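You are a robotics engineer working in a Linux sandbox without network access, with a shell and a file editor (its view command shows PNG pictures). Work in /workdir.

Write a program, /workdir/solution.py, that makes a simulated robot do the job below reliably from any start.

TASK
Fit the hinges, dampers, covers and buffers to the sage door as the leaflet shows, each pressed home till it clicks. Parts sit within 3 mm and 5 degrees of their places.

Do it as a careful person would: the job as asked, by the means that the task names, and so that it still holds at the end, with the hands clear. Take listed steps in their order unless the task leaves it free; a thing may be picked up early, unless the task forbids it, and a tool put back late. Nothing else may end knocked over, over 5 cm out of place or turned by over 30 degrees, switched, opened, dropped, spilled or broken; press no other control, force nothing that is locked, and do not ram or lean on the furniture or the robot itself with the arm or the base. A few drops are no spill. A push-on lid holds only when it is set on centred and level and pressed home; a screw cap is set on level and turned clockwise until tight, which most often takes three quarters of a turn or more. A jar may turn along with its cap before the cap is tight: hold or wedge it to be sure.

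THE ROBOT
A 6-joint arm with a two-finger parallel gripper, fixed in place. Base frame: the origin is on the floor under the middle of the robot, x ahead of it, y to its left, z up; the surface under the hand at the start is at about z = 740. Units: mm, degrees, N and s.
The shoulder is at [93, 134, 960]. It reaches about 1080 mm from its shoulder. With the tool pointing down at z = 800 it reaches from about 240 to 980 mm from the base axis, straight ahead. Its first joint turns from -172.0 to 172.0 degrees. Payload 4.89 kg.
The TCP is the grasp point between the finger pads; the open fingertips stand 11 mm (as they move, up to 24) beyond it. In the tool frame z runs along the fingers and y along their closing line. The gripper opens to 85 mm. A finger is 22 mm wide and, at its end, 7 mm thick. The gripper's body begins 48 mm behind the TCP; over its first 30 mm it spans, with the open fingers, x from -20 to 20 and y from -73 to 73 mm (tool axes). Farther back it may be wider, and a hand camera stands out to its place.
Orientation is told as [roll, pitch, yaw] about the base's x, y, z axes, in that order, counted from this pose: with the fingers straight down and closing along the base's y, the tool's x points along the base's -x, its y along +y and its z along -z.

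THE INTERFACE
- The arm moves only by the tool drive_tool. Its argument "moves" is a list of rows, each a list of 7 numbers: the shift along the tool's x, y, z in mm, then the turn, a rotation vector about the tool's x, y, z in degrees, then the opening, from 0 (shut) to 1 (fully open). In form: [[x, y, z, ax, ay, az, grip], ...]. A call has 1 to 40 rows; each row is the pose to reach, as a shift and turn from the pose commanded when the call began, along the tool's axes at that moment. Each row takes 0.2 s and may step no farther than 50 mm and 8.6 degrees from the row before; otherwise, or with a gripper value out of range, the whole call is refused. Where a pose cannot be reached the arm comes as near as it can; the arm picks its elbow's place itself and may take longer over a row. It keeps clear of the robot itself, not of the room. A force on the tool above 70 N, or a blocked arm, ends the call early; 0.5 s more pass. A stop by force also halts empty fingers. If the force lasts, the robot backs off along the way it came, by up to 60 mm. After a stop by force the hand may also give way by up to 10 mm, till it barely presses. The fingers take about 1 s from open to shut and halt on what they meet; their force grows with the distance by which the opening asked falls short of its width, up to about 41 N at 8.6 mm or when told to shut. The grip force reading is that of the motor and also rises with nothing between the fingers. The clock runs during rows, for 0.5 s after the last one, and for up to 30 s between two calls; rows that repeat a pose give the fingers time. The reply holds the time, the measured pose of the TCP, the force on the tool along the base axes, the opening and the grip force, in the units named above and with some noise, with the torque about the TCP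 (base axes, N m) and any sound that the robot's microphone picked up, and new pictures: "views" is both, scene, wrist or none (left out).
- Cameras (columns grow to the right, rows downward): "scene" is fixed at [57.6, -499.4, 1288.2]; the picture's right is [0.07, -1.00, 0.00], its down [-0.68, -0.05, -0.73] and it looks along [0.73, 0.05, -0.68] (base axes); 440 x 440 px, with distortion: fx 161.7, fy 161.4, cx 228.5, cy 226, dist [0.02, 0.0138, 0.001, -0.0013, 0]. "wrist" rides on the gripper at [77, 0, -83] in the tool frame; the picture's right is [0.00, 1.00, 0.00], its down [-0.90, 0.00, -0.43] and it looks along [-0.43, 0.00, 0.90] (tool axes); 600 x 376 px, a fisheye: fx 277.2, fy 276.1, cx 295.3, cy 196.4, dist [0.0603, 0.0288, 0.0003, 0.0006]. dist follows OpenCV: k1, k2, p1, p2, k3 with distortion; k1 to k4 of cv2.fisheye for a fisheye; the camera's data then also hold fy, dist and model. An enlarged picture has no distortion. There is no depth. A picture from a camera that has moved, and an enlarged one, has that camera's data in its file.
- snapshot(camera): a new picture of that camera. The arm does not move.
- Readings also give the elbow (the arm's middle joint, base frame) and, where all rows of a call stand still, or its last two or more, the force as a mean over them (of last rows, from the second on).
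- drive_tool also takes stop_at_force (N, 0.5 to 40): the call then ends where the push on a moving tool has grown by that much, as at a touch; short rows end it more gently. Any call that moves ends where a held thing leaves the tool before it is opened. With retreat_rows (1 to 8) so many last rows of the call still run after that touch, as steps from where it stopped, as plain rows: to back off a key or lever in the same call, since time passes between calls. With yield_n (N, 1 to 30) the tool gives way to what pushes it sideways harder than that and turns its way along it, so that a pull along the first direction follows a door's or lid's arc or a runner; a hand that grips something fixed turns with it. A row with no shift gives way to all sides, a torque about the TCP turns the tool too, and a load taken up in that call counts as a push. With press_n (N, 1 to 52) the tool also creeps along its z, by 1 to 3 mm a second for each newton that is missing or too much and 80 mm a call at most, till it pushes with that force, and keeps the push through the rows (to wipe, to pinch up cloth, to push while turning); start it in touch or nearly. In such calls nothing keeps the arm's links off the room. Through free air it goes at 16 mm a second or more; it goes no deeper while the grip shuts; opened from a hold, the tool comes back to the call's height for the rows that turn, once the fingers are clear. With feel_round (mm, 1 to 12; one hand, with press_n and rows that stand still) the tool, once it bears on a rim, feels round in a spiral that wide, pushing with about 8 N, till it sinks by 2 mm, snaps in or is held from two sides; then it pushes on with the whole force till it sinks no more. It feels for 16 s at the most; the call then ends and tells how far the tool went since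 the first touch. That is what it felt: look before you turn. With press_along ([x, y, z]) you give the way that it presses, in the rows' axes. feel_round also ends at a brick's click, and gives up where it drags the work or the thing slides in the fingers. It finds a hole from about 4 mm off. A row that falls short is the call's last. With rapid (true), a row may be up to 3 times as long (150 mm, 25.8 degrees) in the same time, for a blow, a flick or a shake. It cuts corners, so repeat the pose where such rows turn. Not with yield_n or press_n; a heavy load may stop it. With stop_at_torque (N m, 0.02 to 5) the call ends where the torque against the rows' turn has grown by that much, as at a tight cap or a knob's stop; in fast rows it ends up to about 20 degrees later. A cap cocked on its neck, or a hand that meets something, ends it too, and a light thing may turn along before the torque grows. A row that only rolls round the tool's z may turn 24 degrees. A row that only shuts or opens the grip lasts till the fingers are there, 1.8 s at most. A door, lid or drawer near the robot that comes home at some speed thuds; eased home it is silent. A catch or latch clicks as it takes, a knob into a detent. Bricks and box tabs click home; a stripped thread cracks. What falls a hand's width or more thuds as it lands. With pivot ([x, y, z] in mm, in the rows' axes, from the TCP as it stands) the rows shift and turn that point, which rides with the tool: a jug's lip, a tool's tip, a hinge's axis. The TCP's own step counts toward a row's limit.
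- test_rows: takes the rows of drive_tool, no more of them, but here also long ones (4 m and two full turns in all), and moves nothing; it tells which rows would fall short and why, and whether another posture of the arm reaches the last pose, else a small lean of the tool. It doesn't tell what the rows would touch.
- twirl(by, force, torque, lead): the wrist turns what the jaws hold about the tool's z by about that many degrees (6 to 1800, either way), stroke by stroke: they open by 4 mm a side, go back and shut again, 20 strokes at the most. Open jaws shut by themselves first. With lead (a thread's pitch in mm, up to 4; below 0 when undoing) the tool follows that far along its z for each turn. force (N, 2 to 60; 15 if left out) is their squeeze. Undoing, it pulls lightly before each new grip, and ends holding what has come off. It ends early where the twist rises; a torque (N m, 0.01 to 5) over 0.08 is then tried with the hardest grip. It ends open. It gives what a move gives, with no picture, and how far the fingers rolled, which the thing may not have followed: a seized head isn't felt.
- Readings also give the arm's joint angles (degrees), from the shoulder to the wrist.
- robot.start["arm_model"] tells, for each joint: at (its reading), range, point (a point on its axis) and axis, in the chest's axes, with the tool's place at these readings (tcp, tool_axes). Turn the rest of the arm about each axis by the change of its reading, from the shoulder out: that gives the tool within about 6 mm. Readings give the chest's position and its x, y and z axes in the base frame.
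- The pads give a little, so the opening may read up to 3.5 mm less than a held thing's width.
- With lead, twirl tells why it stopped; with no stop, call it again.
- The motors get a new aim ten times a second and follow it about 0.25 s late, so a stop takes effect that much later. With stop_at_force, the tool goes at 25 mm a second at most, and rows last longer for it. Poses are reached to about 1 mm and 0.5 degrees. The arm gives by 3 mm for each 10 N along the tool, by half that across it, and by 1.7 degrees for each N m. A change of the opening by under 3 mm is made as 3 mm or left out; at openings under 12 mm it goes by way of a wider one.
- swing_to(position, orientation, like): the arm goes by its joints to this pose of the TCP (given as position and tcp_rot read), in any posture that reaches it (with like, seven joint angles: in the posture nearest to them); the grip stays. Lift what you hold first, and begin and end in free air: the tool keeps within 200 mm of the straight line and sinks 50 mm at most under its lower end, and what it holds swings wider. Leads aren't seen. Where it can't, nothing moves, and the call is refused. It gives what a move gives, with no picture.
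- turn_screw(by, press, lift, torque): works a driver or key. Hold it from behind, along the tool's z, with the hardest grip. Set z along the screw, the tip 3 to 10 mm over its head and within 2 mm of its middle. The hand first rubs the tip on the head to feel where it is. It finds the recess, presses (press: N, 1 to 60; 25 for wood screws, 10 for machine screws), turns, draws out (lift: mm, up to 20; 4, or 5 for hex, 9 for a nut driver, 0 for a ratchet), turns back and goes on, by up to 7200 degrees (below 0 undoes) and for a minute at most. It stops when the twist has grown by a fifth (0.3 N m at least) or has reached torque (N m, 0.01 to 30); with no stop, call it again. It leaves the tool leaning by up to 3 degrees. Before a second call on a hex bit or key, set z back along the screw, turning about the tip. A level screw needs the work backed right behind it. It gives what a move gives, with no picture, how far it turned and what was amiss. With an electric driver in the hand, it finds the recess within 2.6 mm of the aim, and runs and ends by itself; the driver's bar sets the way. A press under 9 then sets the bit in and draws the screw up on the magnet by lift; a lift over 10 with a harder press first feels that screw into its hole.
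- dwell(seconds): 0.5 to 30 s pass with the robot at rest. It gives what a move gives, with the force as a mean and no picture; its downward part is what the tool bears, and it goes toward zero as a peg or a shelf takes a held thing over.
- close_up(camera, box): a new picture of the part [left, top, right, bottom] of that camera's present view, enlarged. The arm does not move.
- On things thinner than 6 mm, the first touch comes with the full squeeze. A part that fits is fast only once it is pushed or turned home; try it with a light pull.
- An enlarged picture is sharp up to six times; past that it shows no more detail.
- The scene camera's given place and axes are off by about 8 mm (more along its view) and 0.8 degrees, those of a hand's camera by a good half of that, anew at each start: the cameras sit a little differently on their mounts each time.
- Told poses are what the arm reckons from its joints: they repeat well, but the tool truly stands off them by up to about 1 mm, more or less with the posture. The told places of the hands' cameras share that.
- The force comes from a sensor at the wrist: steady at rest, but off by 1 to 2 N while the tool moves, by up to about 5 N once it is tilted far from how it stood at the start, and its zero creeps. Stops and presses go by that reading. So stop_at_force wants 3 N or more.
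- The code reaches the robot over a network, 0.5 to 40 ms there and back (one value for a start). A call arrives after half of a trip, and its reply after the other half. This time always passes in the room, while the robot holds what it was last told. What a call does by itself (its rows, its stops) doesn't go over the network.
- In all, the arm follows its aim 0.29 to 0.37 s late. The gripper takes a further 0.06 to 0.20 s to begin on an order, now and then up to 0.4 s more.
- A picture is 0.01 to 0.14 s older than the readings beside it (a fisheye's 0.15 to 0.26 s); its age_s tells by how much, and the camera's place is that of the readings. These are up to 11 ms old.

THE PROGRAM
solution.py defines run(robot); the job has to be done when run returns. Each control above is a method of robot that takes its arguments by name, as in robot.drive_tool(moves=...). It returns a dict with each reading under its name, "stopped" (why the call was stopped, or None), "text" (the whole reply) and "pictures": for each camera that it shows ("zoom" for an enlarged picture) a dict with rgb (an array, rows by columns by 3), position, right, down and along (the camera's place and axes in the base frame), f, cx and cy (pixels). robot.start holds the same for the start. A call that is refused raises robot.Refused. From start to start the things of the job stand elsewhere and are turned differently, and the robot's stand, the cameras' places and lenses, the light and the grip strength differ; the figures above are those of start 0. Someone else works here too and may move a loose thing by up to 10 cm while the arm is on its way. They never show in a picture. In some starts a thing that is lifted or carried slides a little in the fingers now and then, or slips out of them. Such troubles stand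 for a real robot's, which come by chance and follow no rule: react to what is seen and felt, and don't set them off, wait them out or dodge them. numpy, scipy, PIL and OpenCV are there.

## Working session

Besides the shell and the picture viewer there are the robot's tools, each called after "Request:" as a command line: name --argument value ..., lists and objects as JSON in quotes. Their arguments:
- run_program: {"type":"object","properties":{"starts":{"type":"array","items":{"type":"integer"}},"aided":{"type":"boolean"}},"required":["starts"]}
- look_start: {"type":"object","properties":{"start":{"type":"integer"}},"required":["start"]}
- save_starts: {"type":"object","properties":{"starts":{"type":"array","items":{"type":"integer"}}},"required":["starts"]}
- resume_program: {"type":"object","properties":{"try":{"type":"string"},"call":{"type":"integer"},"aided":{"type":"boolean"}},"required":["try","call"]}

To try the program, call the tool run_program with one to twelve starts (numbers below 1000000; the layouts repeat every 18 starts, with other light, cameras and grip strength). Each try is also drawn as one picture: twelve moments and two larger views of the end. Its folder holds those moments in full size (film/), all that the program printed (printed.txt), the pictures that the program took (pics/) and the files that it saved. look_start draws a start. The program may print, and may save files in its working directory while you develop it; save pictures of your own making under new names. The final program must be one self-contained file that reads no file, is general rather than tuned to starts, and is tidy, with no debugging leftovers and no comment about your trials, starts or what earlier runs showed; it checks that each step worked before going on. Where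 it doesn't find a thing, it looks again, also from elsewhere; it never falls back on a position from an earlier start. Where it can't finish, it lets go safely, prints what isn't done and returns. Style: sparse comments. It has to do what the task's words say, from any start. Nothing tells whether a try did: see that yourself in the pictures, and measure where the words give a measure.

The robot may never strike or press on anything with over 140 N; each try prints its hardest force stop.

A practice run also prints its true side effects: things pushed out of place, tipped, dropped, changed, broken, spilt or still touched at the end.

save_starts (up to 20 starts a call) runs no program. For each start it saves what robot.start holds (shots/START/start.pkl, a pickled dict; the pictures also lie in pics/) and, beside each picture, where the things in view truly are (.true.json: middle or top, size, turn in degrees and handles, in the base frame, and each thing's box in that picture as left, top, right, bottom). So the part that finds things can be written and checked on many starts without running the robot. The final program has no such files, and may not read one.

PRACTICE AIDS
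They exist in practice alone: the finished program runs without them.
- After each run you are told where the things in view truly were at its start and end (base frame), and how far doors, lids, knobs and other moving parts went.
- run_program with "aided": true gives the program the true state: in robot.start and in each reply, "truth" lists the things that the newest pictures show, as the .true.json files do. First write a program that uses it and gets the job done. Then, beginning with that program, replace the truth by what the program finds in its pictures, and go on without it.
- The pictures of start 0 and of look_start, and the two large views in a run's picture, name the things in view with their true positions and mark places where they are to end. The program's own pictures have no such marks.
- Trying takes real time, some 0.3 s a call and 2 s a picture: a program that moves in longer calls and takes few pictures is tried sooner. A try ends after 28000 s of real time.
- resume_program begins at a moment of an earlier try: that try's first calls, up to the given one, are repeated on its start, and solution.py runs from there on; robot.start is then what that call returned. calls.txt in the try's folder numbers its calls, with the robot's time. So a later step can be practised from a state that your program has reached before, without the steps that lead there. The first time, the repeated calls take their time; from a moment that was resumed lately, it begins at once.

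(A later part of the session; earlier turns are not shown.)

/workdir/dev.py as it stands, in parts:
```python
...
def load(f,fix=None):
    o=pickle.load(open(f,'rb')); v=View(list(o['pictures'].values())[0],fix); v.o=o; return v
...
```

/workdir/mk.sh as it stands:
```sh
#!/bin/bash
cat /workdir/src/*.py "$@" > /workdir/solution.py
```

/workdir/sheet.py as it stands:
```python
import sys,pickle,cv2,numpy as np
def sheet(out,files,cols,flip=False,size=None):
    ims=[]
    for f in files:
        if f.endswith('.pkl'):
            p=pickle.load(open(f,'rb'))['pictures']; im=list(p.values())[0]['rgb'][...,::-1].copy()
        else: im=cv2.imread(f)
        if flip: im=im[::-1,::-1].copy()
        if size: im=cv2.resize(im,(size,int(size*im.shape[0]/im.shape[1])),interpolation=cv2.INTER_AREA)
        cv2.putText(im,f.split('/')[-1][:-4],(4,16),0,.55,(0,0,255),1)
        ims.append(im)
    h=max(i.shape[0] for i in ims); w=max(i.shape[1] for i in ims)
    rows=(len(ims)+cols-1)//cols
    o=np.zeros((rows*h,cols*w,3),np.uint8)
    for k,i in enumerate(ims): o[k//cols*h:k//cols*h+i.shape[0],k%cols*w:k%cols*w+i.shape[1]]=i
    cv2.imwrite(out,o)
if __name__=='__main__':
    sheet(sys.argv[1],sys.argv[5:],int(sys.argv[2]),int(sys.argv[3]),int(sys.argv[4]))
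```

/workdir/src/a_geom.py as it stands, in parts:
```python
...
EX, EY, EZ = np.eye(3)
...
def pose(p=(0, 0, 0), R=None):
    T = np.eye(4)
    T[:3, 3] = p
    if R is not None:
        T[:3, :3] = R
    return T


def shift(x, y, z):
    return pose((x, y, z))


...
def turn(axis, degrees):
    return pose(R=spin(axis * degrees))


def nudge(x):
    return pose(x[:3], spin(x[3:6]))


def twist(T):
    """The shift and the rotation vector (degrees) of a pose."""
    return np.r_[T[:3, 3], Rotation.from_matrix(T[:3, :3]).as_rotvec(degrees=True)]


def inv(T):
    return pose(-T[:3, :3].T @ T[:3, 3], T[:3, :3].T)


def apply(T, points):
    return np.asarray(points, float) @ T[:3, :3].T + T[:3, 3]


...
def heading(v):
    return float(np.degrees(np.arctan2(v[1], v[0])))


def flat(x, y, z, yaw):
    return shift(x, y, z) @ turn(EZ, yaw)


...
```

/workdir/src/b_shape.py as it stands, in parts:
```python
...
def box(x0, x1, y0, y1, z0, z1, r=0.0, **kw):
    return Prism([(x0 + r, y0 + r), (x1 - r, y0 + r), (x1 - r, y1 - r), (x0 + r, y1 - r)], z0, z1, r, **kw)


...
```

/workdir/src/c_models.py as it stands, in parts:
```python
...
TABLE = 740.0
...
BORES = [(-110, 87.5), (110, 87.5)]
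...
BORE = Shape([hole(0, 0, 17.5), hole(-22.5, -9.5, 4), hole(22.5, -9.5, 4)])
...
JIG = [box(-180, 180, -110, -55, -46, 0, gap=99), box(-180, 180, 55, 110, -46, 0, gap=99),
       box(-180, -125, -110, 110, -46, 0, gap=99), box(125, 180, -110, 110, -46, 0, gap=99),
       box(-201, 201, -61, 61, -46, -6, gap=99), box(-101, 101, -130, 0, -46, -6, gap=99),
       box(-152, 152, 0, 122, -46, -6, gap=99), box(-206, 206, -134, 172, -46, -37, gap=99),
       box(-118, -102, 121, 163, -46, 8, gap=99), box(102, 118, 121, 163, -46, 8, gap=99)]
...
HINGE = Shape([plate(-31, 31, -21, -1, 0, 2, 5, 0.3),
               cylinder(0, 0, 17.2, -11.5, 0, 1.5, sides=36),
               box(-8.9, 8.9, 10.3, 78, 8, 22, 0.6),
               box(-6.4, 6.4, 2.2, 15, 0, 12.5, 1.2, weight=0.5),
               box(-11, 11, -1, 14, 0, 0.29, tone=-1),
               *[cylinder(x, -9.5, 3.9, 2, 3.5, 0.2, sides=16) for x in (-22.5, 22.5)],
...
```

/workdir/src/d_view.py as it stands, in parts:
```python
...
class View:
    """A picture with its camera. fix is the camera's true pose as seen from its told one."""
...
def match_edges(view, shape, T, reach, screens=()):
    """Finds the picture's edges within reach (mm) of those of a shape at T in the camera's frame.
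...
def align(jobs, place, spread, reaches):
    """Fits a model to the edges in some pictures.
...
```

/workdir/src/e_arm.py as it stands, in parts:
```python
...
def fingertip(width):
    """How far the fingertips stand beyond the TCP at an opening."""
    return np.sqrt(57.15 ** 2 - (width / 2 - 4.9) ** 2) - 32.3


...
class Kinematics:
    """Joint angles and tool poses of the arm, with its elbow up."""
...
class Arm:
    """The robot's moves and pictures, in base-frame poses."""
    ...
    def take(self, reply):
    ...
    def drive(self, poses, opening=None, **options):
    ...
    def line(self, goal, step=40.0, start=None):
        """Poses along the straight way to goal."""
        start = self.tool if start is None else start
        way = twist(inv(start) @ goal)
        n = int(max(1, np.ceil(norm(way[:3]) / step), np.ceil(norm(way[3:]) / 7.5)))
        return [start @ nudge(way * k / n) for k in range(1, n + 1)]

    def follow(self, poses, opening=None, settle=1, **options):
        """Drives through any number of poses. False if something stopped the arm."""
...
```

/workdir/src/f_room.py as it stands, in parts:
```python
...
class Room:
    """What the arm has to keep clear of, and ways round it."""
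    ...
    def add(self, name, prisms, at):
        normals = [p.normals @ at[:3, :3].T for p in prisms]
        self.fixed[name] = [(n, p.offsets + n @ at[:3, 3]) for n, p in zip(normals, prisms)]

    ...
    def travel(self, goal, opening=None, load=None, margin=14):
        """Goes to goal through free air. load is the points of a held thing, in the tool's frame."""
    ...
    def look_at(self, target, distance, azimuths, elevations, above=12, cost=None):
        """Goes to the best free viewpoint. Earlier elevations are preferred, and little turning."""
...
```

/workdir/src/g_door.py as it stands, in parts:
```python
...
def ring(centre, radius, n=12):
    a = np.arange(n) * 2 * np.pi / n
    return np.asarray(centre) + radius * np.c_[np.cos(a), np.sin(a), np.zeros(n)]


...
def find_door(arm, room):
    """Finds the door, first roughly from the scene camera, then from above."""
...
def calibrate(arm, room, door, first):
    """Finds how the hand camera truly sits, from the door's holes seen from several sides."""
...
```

View /workdir/view/s1.png

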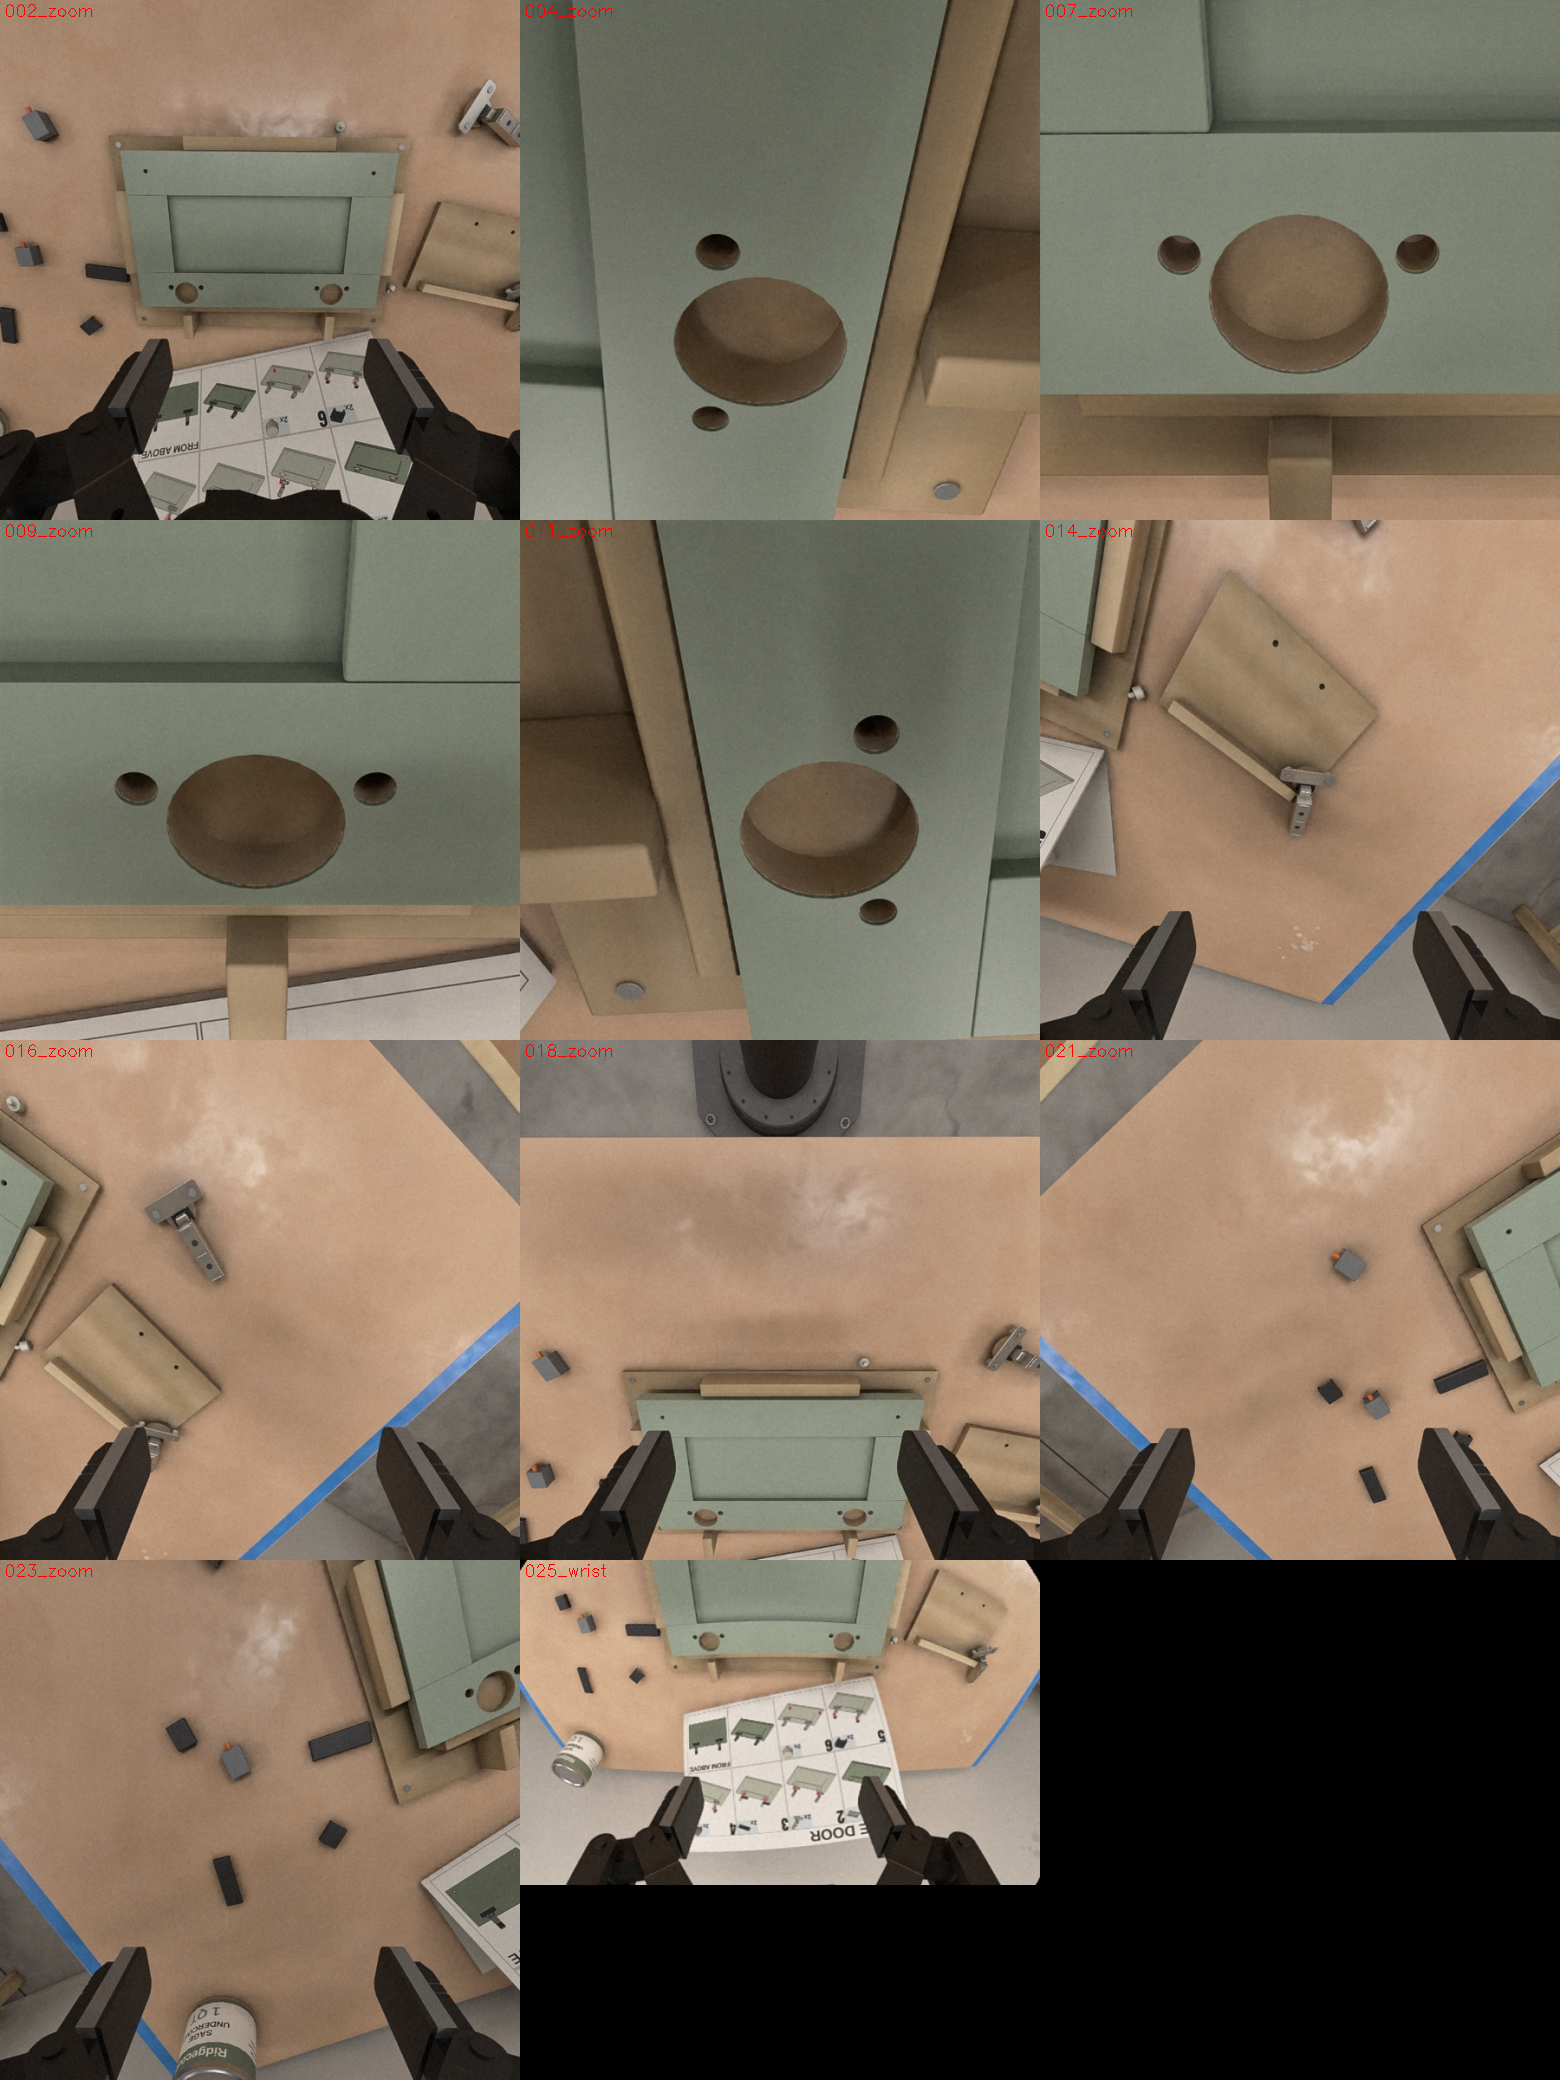

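```bash
cd /workdir && cat base2.py | head -60; cat t5.py | head -60; python3 - <<'E'
import pickle
o=pickle.load(open('shots/4/start.pkl','rb'))
print(o.keys()); print(o['text'][:1500]); print(o['arm_model'])
E
ls runs/007_start4 | head -80; cat runs/007_start4/calls.txt | head -5
```

```text
def qnow(a):
    q=list(a.o['joint angles']); del q[2]; return np.array(q)
def ok(q): return q is not None and np.all(q>LO+1) and np.all(q<HI-1)
def travel(a,p,R,grip=None,hold=2):
    if grip is not None: a.grip=grip
    q1=ik(np.array(p,float),R); 
    if not ok(q1): print('unreachable',np.round(p),None if q1 is None else q1.round()); return False
    q0=ik(a.p,a.R); q0[5]+=360*round((qnow(a)[5]-q0[5])/360)
    n=1
    while True:
        P=[fk(q0+(q1-q0)*k/n)[:2] for k in range(n+1)]
        if max(np.linalg.norm(P[k][0]-P[k+1][0]) for k in range(n))<45 and max(Rot.from_matrix(P[k][1].T@P[k+1][1]).magnitude() for k in range(n))<np.radians(7.8): break
        n+=1
    P=P[1:]
    while P:
        part,P=P[:18],P[18:]
        rows=[[*(a.R.T@(x-a.p)),*Rot.from_matrix(a.R.T@r).as_rotvec(degrees=True),a.grip] for x,r in part]
        if not P: rows+=[rows[-1]]*hold
        a.take(a.r.drive_tool(moves=[[float(v) for v in r] for r in rows]))
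        if a.o['stopped']: print('STOP',a.o['stopped'])
    return True
def zoom_w(a,name,P,half):
    c=dict(a.r.start['pictures']['wrist']); R=rot_of(a.r.start['tcp_rot']); p=np.array(a.r.start['position'])
    T=a.R@R.T
    c.update(position=a.p+T@(c['position']-p),right=T@c['right'],down=T@c['down'],along=T@c['along'])
    u,v=project(c,P)[0]
    u=np.clip(u,half,600-half); v=np.clip(v,half,376-half)
    o=a.r.close_up(camera='wrist',box=[int(u-half),int(v-half),int(u+half),int(v+half)])
    o['p']=a.p; o['R']=a.R
    pickle.dump(o,open(f'{name}.pkl','wb'))
    return o
from dev import *
ims=[]
for d in sorted(glob.glob('shots/*'),key=lambda s:int(s[6:])):
    s=pickle.load(open(d+'/start.pkl','rb')); o=door_blob(View(s['pictures']['scene']),-300,1100,-1100,1100,5)
    print(d,None if o is None else np.round(np.r_[cv2.minAreaRect(o.astype(np.float32))[:2]]),end='; ')
k=Kinematics(s); print(vars(k))
dict_keys(['stopped', 'text', 't', 'position', 'tcp_rot', 'force', 'torque', 'gripper_width', 'gripper_force', 'joint angles', 'elbow', 'chest position', 'chest axes', 'pictures', 'arm_model'])
t: 0.0
position: [603.3, -100.3, 1013.3]
tcp_rot: [0.0, 0.0, 0.0]
force: [0.0, 0.0, 0.0]
torque: [0.0, 0.0, 0.0]
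gripper_width: 85.3
gripper_force: 0.1
joint angles: [-24.5, 8.7, 0.0, 99.8, 108.6, 90.0, -24.5]
elbow: [121.1, -20.0, 1380.0]
chest position: [0.2, -0.2, 960.0]
chest axes: [[1.0, 0.0004, 0.0], [-0.0004, 1.0, 0.0], [0.0, 0.0, 1.0]]
{'at': [-24.52, 8.71, 0.0, 99.85, 108.58, 90.0, -24.53], 'range': [[-170.0, 170.0], [-95.0, 112.0], [0.0, 0.0], [2.0, 164.0], [-66.0, 273.0], [-170.0, 170.0], [-175.0, 175.0]], 'point': [[60.0, 0.0, 0.0], [117.3, 125.6, 0.0], [117.3, 125.6, 0.0], [121.5, -20.3, 420.1], [459.6, -174.6, 295.3], [512.3, -59.0, 295.3], [603.3, -100.5, 195.4]], 'axis': [[0.0, 0.0, 1.0], [0.415, 0.9098, 0.0], [0.0, 0.0, 0.0], [0.415, 0.9098, 0.0], [-0.415, -0.9098, 0.0], [-0.9098, 0.415, -0.0003], [0.0003, -0.0002, -1.0]], 'slides': [False, False, False, False, False, False, False], 'tcp': [603.3, -100.6, 53.3], 'tool_axes': [[-1.0, -0.0002, -0.0003], [-0.0002, 1.0, -0.0002], [0.0003, -0.0002, -1.0]]}
ac0.pkl
ac1.pkl
ac2.pkl
ac3.pkl
ac4.pkl
bore0.pkl
bore1.pkl
bore2.pkl
bore3.pkl
bore4.pkl
bore5.pkl
bore6.pkl
bore7.pkl
bu0.pkl
bu1.pkl
bu2.pkl
bu3.pkl
bu4.pkl
calls.txt
cc0.pkl
cc1.pkl
cc2.pkl
cc3.pkl
cc4.pkl
d0.pkl
d1.pkl
d3.pkl
d4.pkl
door0.pkl
door1.pkl
door2.pkl
door3.pkl
film
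film.png
fing0.pkl
fing100.pkl
fing15.pkl
fing30.pkl
fing60.pkl
fs0.pkl
fs100.pkl
fs15.pkl
fs30.pkl
fs60.pkl
h0.pkl
h1.pkl
h2.pkl
h3.pkl
h4.pkl
hole00.pkl
hole01.pkl
hole10.pkl
hole11.pkl
hole20.pkl
hole21.pkl
pics
printed.txt
rest1.pkl
rest2.pkl
solution.py
1 2.3 s drive_tool
2 4.7 s drive_tool
3 4.8 s close_up
4 6.6 s drive_tool
5 6.7 s close_up
```

```bash
cd /workdir && cat > x_dev.py <<'E'


import pickle, os
np.set_printoptions(precision=2,suppress=True,linewidth=170)
def wrap(arm):
    pic=arm.picture; n=[0]
    def picture(*a,**k):
        v=pic(*a,**k); pickle.dump(dict(told=v.told,rgb=v.rgb,f=v.f,centre=v.centre,tool=v.tool,width=arm.width,mount=arm.mount,fix=arm.fix),open(f'v{n[0]:03d}.pkl','wb')); n[0]+=1
        return v
    arm.picture=picture
def save_state(name,arm,room,**kw):
    pickle.dump(dict(kin=vars(arm.kin),lens=vars(arm.lens),mount=arm.mount,fix=arm.fix,opening=arm.opening,fixed=room.fixed,kw=kw),open(name+'.state','wb'))
def load_state(robot,path):
    s=pickle.load(open(path,'rb'))
    arm=Arm.__new__(Arm); arm.robot=robot; arm.kin=Kinematics.__new__(Kinematics); vars(arm.kin).update(s['kin'])
    arm.lens=View.__new__(View); vars(arm.lens).update(s['lens']); arm.mount=s['mount']; arm.fix=s['fix']; arm.opening=s['opening']; arm.clicks=0
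    arm.take(robot.dwell(seconds=0.5)); room=Room(arm); room.fixed=s['fixed']; wrap(arm)
    return arm,room,s['kw']
def show(arm,tag,frame=None):
    t=arm.reply['text']
    extra=[l for l in t.split('\n') if not l.startswith(('t:','position','tcp_rot','force:','torque','gripper_','joint','elbow','chest'))]
    print(tag,'t',arm.reply['t'],twist(arm.tool if frame is None else inv(frame)@arm.tool),'F',np.array(arm.reply['force']),np.array(arm.reply['torque']),'w',arm.width,arm.reply['gripper_force'],' | '.join(extra))
def save_overlay(name,view,items):
    im=view.rgb[...,::-1].copy()
    for shape,T,screens in items:
        m=match_edges(view,shape,T,0.6,screens)
        if m is None: continue
        for uv,f,s in zip(m['uv'],m['found'],m['sure']):
            good=s>.3 and abs(f)<max(1.2,.3*m['scale'])
            cv2.circle(im,tuple(np.round(uv*16).astype(int)),14,(0,255,0) if good else (0,0,255),-1,cv2.LINE_AA,4)
    cv2.imwrite(name+'.png',im)
def lying(shape,R,x,y,yaw,z):
    T=turn(EZ,yaw)@R
    m=apply(T,shape.middle)
    return shift(x-m[0],y-m[1],z-apply(T,shape.corners)[:,2].min())@T
def fitw(views,shape,guess,spread,reaches):
    x,share=align([(v,shape,[v.hand]) for v in views],lambda x:[inv(v.pose)@shift(*x[:3])@guess@nudge(np.r_[0,0,0,x[3:]]) for v in views],spread,reaches)
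    return shift(*x[:3])@guess@nudge(np.r_[0,0,0,x[3:]]),share
E
cat > x1.py <<'E'
GRIP=pose(R=np.c_[-EY,-EX,-EZ])
def run(robot):
    arm=Arm(robot); room=Room(arm); wrap(arm)
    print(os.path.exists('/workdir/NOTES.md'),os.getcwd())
    room.table=TABLE+200
    door,first=find_door(arm,room)
    room.table=TABLE
    room.add('jig',JIG,door); room.add('leaflet',[box(-400,400,190,600,-46,230,gap=999)],door)
    door,share=calibrate(arm,room,door,first)
    print(twist(door),twist(arm.fix),share)
    H=lying(HINGE,turn(EX,-17.4),516,499,54,TABLE)
    c=apply(H,HINGE.middle)
    room.look_at(c,200,[heading(c)+d for d in (0,40,-40)],[60])
    v1=arm.picture(ring(c,65))
    H,share=fitw([v1],HINGE,H,[5,5,3,4,4,5],[6,4,2.5,1.5,1]); print(twist(H),share)
    grip=shift(0,28,9+fingertip(17.8))@GRIP
    room.travel(H@grip@shift(0,0,-45),45)
    v2=arm.picture(ring(c,60))
    H,share=fitw([v1,v2],HINGE,H,[5,5,3,4,4,5],[3,2,1.5,1,0.7]); print(twist(H),share)
    save_overlay('o1',v1,[(HINGE,inv(v1.pose)@H,[v1.hand])]); save_overlay('o2',v2,[(HINGE,inv(v2.pose)@H,[v2.hand])])
    arm.follow(arm.line(H@grip),stop_at_force=8); show(arm,'down',H)
    arm.follow([H@grip],0); show(arm,'shut',H)
    G=inv(arm.tool)@H
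    arm.follow(arm.line(shift(0,0,50)@arm.tool)); show(arm,'up')
    v=arm.picture(apply(arm.tool@G,HINGE.corners))
    H2,share=fitw([v],HINGE,v.tool@G,[2,2,2,4,4,4],[3,2,1.5,1,.7]); print('in hand',twist(inv(v.tool@G)@H2),share); G=inv(v.tool)@H2
    save_overlay('o3',v,[(HINGE,inv(v.pose)@H2,[v.hand])])
    seat=door@shift(*BORES[0],0)
    room.travel(seat@shift(0,30,35)@inv(G),load=apply(G,HINGE.corners))
    v=arm.picture(np.vstack([apply(arm.tool@G,HINGE.corners),ring(seat[:3,3],32)]))
    H2,share=fitw([v],HINGE,v.tool@G,[2,2,2,4,4,4],[3,2,1.5,1,.7]); print('in hand',twist(inv(v.tool@G)@H2),share); G=inv(v.tool)@H2
    scr=[v.hand,(HINGE,inv(v.pose)@H2)]
    x,share=align([(v,BORE,scr)],lambda x:[inv(v.pose)@seat@flat(*x)],[2,2,1,1],[3,2,1,.7]); print('bore',x,share); seat=seat@flat(*x)
    save_overlay('o4',v,[(HINGE,inv(v.pose)@H2,[v.hand]),(BORE,inv(v.pose)@seat,scr)])
    arm.follow(arm.line(seat@shift(0,0,16)@inv(G))); show(arm,'over',seat@inv(G))
    save_state('s1',arm,room,door=door,seat=seat,G=G)
    arm.follow(arm.line(seat@shift(0,0,-2)@inv(G),3),stop_at_force=8); show(arm,'touch',seat@inv(G))
    v=arm.picture(apply(arm.tool@G,HINGE.corners))
    for n in (15,25,35):
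        arm.drive([arm.tool]*6,press_n=n); show(arm,f'press {n}',seat@inv(G))
        v=arm.picture(apply(arm.tool@G,HINGE.corners))
    arm.follow([arm.tool],40); show(arm,'open',seat@inv(G))
    arm.follow(arm.line(shift(0,0,50)@arm.tool)); show(arm,'up')
    v=arm.picture(apply(seat,HINGE.corners))
    H2,share=fitw([v],HINGE,seat,[2,2,4,4,4,4],[3,2,1.5,1,.7]); print('seated',twist(inv(seat)@H2),share)
    save_overlay('o5',v,[(HINGE,inv(v.pose)@H2,[v.hand])])
E
./mk.sh x_dev.py x1.py
```

```text
(no output)
```

Request:
run_program --starts '[4]' --aided true

```text
start 4: the program ran to its end; ended at 38 s after 32 calls; force stops 0; side effects: none; picture: runs/009_start4/film.png
truly, at the start (base frame, mm): press-in hinge middle [822.0, 578.0, 756.0], turned -177.0 degrees; press-in hinge middle [516.0, 499.0, 753.0], turned 54.0 degrees; cup cover middle [681.0, -190.0, 744.0], turned -73.0 degrees; cup cover middle [612.0, -325.0, 744.0], turned 1.0 degrees; hinge damper middle [427.0, 4.0, 750.0], turned 111.0 degrees; hinge damper middle [841.0, -161.0, 750.0], turned 41.0 degrees; arm cover middle [506.0, 76.0, 745.0], turned 3.0 degrees; arm cover middle [754.0, -339.0, 745.0], turned 144.0 degrees; door buffer middle [761.0, 402.0, 746.0], turned 68.0 degrees; door buffer middle [493.0, 356.0, 746.0], turned -169.0 degrees; bored sage door middle [685.0, 150.0, 776.0], turned -90.0 degrees
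truly, at the end (base frame, mm): press-in hinge middle [822.0, 578.0, 756.0], turned -177.0 degrees; press-in hinge middle [801.0, 260.0, 793.0], turned -91.0 degrees; cup cover middle [681.0, -190.0, 744.0], turned -73.0 degrees; hinge damper middle [427.0, 4.0, 750.0], turned 111.0 degrees; hinge damper middle [841.0, -161.0, 750.0], turned 41.0 degrees; arm cover middle [506.0, 76.0, 745.0], turned 3.0 degrees; door buffer middle [761.0, 402.0, 746.0], turned 68.0 degrees; bored sage door middle [685.0, 150.0, 776.0], turned -90.0 degrees; hinge leaflet middle [985.0, 248.0, 873.0], turned -91.0 degrees; hinge rest middle [706.0, 540.0, 756.0], turned -109.0 degrees
True /workdir/runs/009_start4
[684.74 149.93 788.75  -0.    -0.   -90.09] [-0.81  4.55 -9.94 -0.28 -0.31 -0.04] 0.7489035087719298
[539.96 482.32 756.83 -15.58  -7.9   54.15] 0.7938124274370184
[539.86 481.77 757.72 -15.8   -8.11  53.96] 0.5645516279588144
down t 18.3 [  -0.54   27.71   33.51  127.26 -127.21   -0.55] F [ 0.4 -1.1  1.7] [0.18 0.14 0.04] w 45.2 0.1 
shut t 19.4 [   0.5    27.93   33.68 -127.46  126.56   -0.13] F [ 0.6 -0.8  1.4] [0.19 0.08 0.04] w 18.1 33.4 
up t 20.6 [509.9  503.8  831.6  165.16 -52.37  24.58] F [ 0.2 -0.9 -0.2] [0.14 0.08 0.03] w 18.1 34.0 
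in hand [0.91 1.55 0.2  0.29 1.92 0.57] 0.6579789541544275
in hand [ 0.05 -0.23  0.22 -0.01  0.03  0.05] 0.7692258475811472
bore [ 0.    0.27 -0.93 -0.22] 0.8769230769230769
over t 26.9 [  0.59  -0.68 -15.76   0.12  -0.18  -0.11] F [ 0.  -0.7 -0.6] [0.1  0.01 0.02] w 18.1 34.1 
touch t 29.0 [-0.23 -0.22 -1.87 -0.18  0.33  0.27] F [-1.5 -1.2  6.7] [0.15 0.06 0.05] w 18.1 33.7 
press 15 t 30.9 [-0.33 -0.11 -1.57 -0.38  0.43  0.17] F [-3.4 -2.  14.3] [0.18 0.22 0.1 ] w 18.1 33.7 mean force: [-3.02, -1.94, 13.28]
press 25 t 32.8 [-0.33 -0.   -1.38 -0.28  0.13  0.18] F [-6.5 -2.5 25.7] [0.13 0.18 0.12] w 18.1 33.2 mean force: [-5.9, -2.5, 23.11]
press 35 t 34.6 [-1.84  0.11  8.62 -0.68 -0.27  0.19] F [-3.5 -2.8 28.4] [0.39 0.09 0.09] w 18.1 34.2 mean force: [-4.28, -2.58, 26.53] | heard: snap
open t 37.0 [-1.75  0.01  8.63 -0.78 -0.37  0.19] F [ 0.6 -1.   0.7] [0.14 0.08 0.02] w 40.0 0.1 mean force: [0.41, -0.94, 0.65]
up t 38.2 [ 800.4   261.    847.9    -1.09 -179.75    3.61] F [-0.4 -0.6 -0.4] [ 0.08 -0.05 -0.01] w 40.0 0.0 
seated [-0.42  0.41  0.88  0.27 -0.07 -0.38] 0.8275039015233346
```

```bash
cd /workdir && r=runs/009_start4; ls $r/pics; python3 sheet.py view/s1.png 3 0 600 $r/o{1,2,3,4,5}.png $r/pics/028_zoom.png
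```

```text
000_scene.json
000_scene.png
000_wrist.json
000_wrist.png
002_zoom.json
002_zoom.png
004_zoom.json
004_zoom.png
007_zoom.json
007_zoom.png
009_zoom.json
009_zoom.png
011_zoom.json
011_zoom.png
014_zoom.json
014_zoom.png
016_zoom.json
016_zoom.png
021_zoom.json
021_zoom.png
024_zoom.json
024_zoom.png
027_zoom.json
027_zoom.png
030_zoom.json
030_zoom.png
032_zoom.json
032_zoom.png
034_zoom.json
034_zoom.png
038_zoom.json
038_zoom.png[ WARN:0@0.049] global loadsave.cpp:275 findDecoder imread_('runs/009_start4/pics/028_zoom.png'): can't open/read file: check file path/integrity
Traceback (most recent call last):
  File "/workdir/sheet.py", line 18, in <module>
    sheet(sys.argv[1],sys.argv[5:],int(sys.argv[2]),int(sys.argv[3]),int(sys.argv[4]))
    ~~~~~^^^^^^^^^^^^^^^^^^^^^^^^^^^^^^^^^^^^^^^^^^^^^^^^^^^^^^^^^^^^^^^^^^^^^^^^^^^^^
  File "/workdir/sheet.py", line 9, in sheet
    if size: im=cv2.resize(im,(size,int(size*im.shape[0]/im.shape[1])),interpolation=cv2.INTER_AREA)
                                             ^^^^^^^^
AttributeError: 'NoneType' object has no attribute 'shape'
```

View /workdir/view/s1.png

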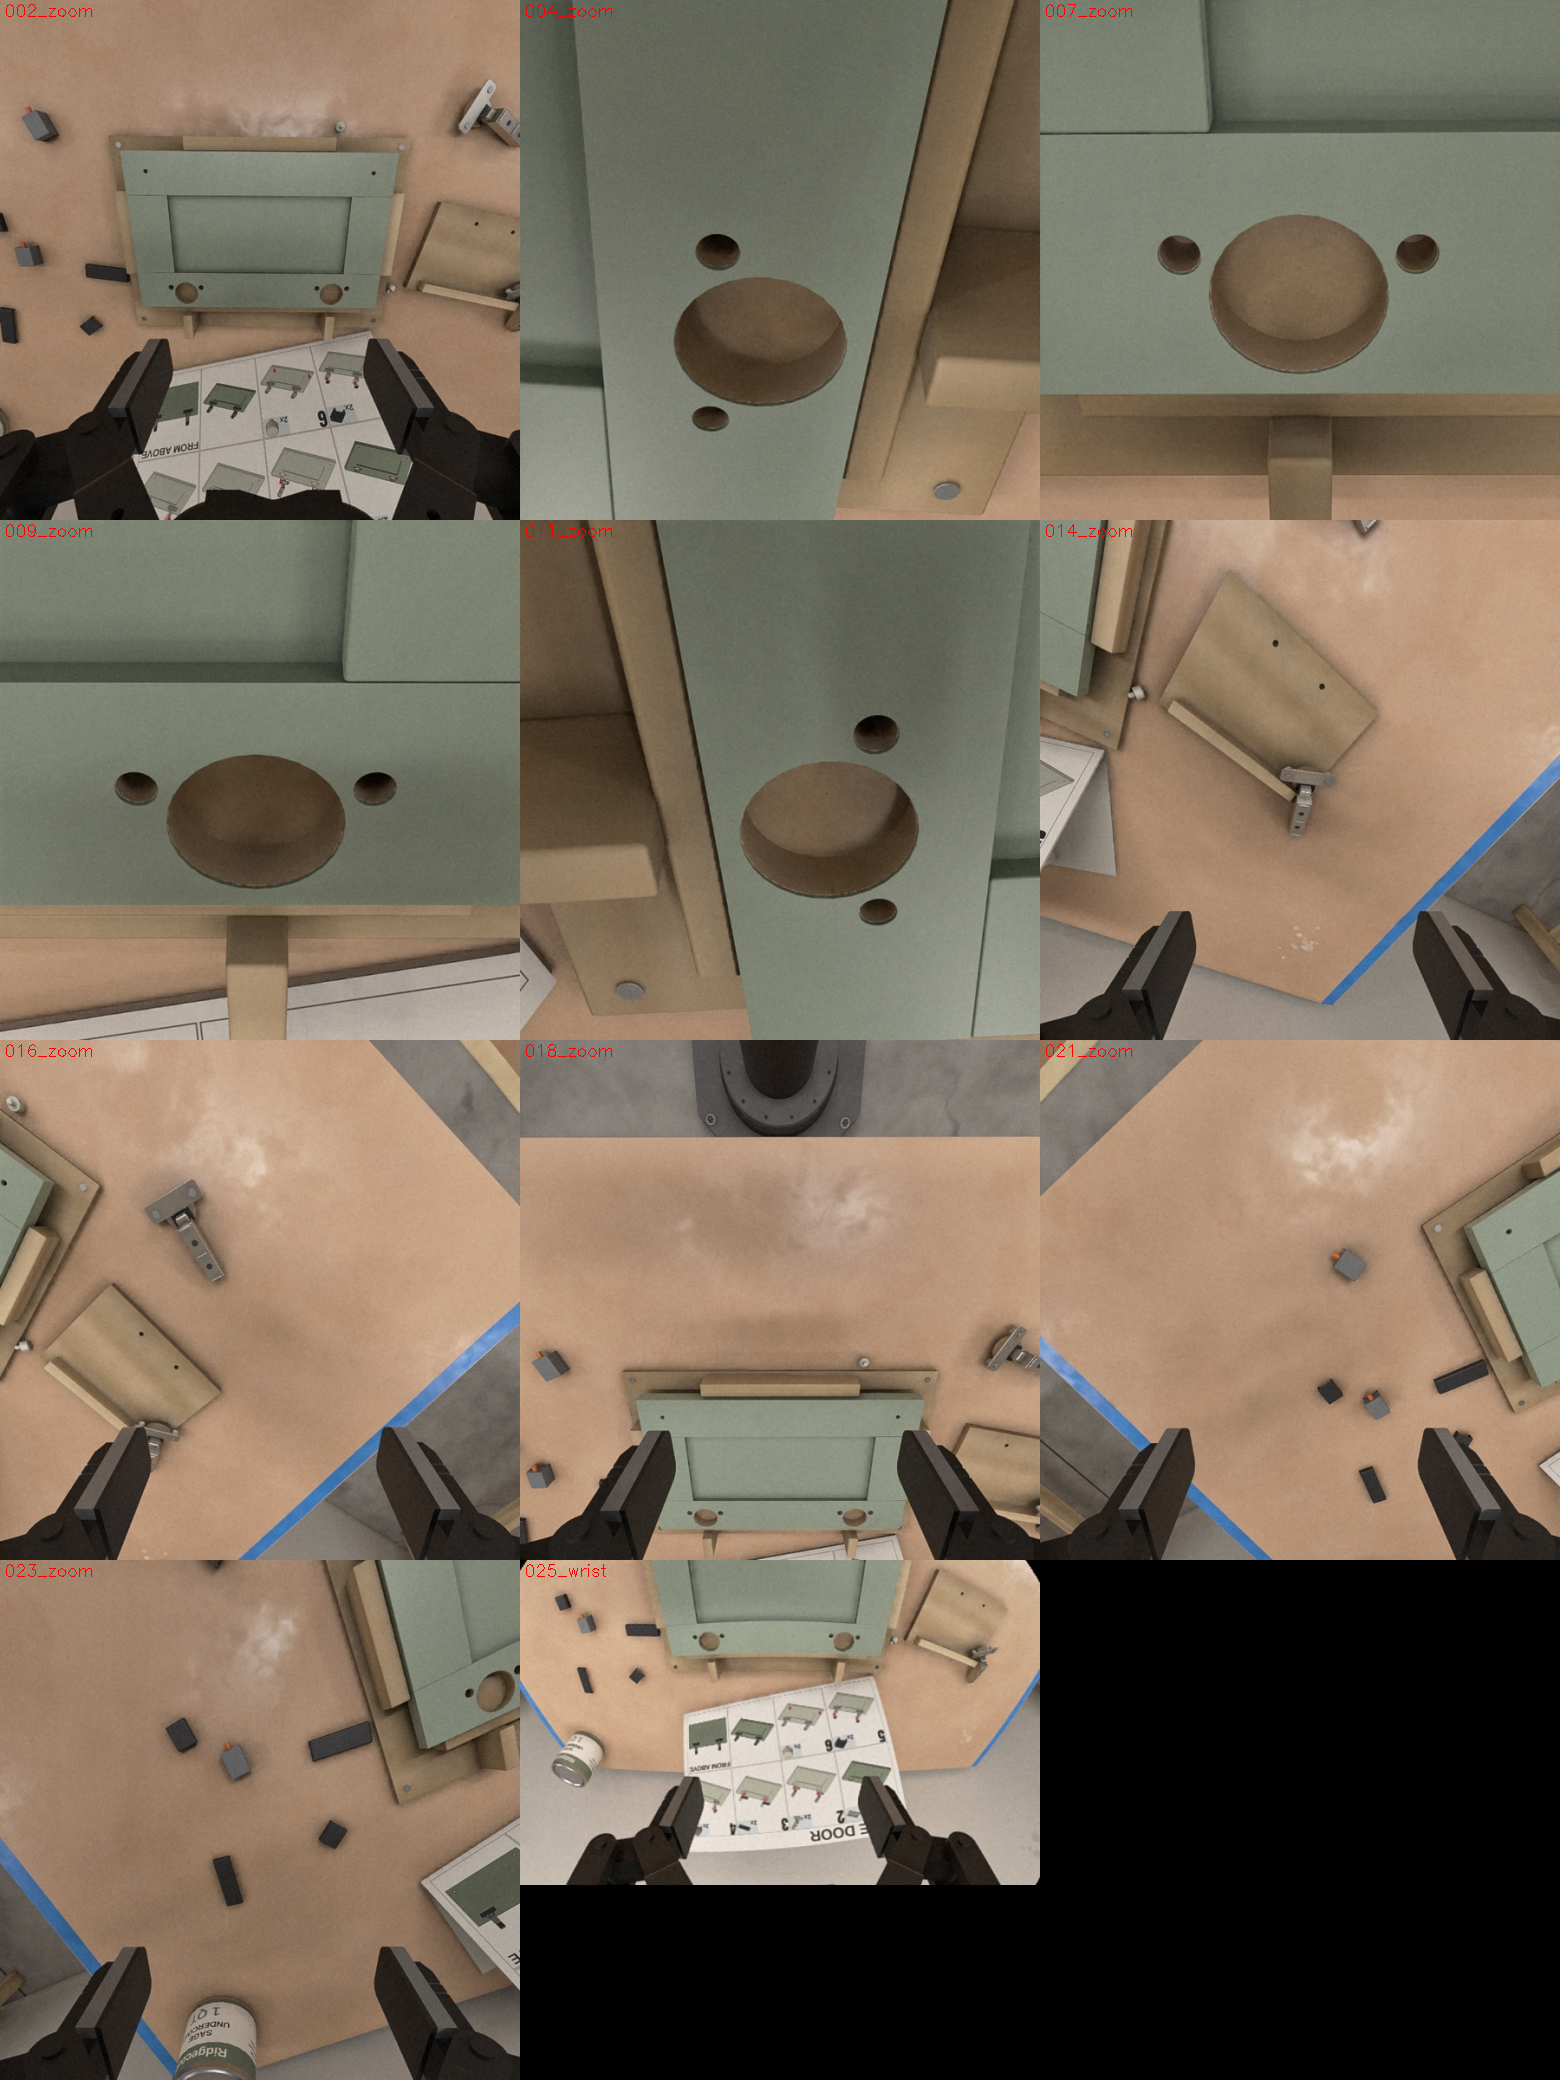

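```bash
cd /workdir && r=runs/009_start4; python3 sheet.py view/s2.png 3 0 560 $r/o{1,2,3,4,5}.png $r/pics/034_zoom.png
```

```text
(no output)
```

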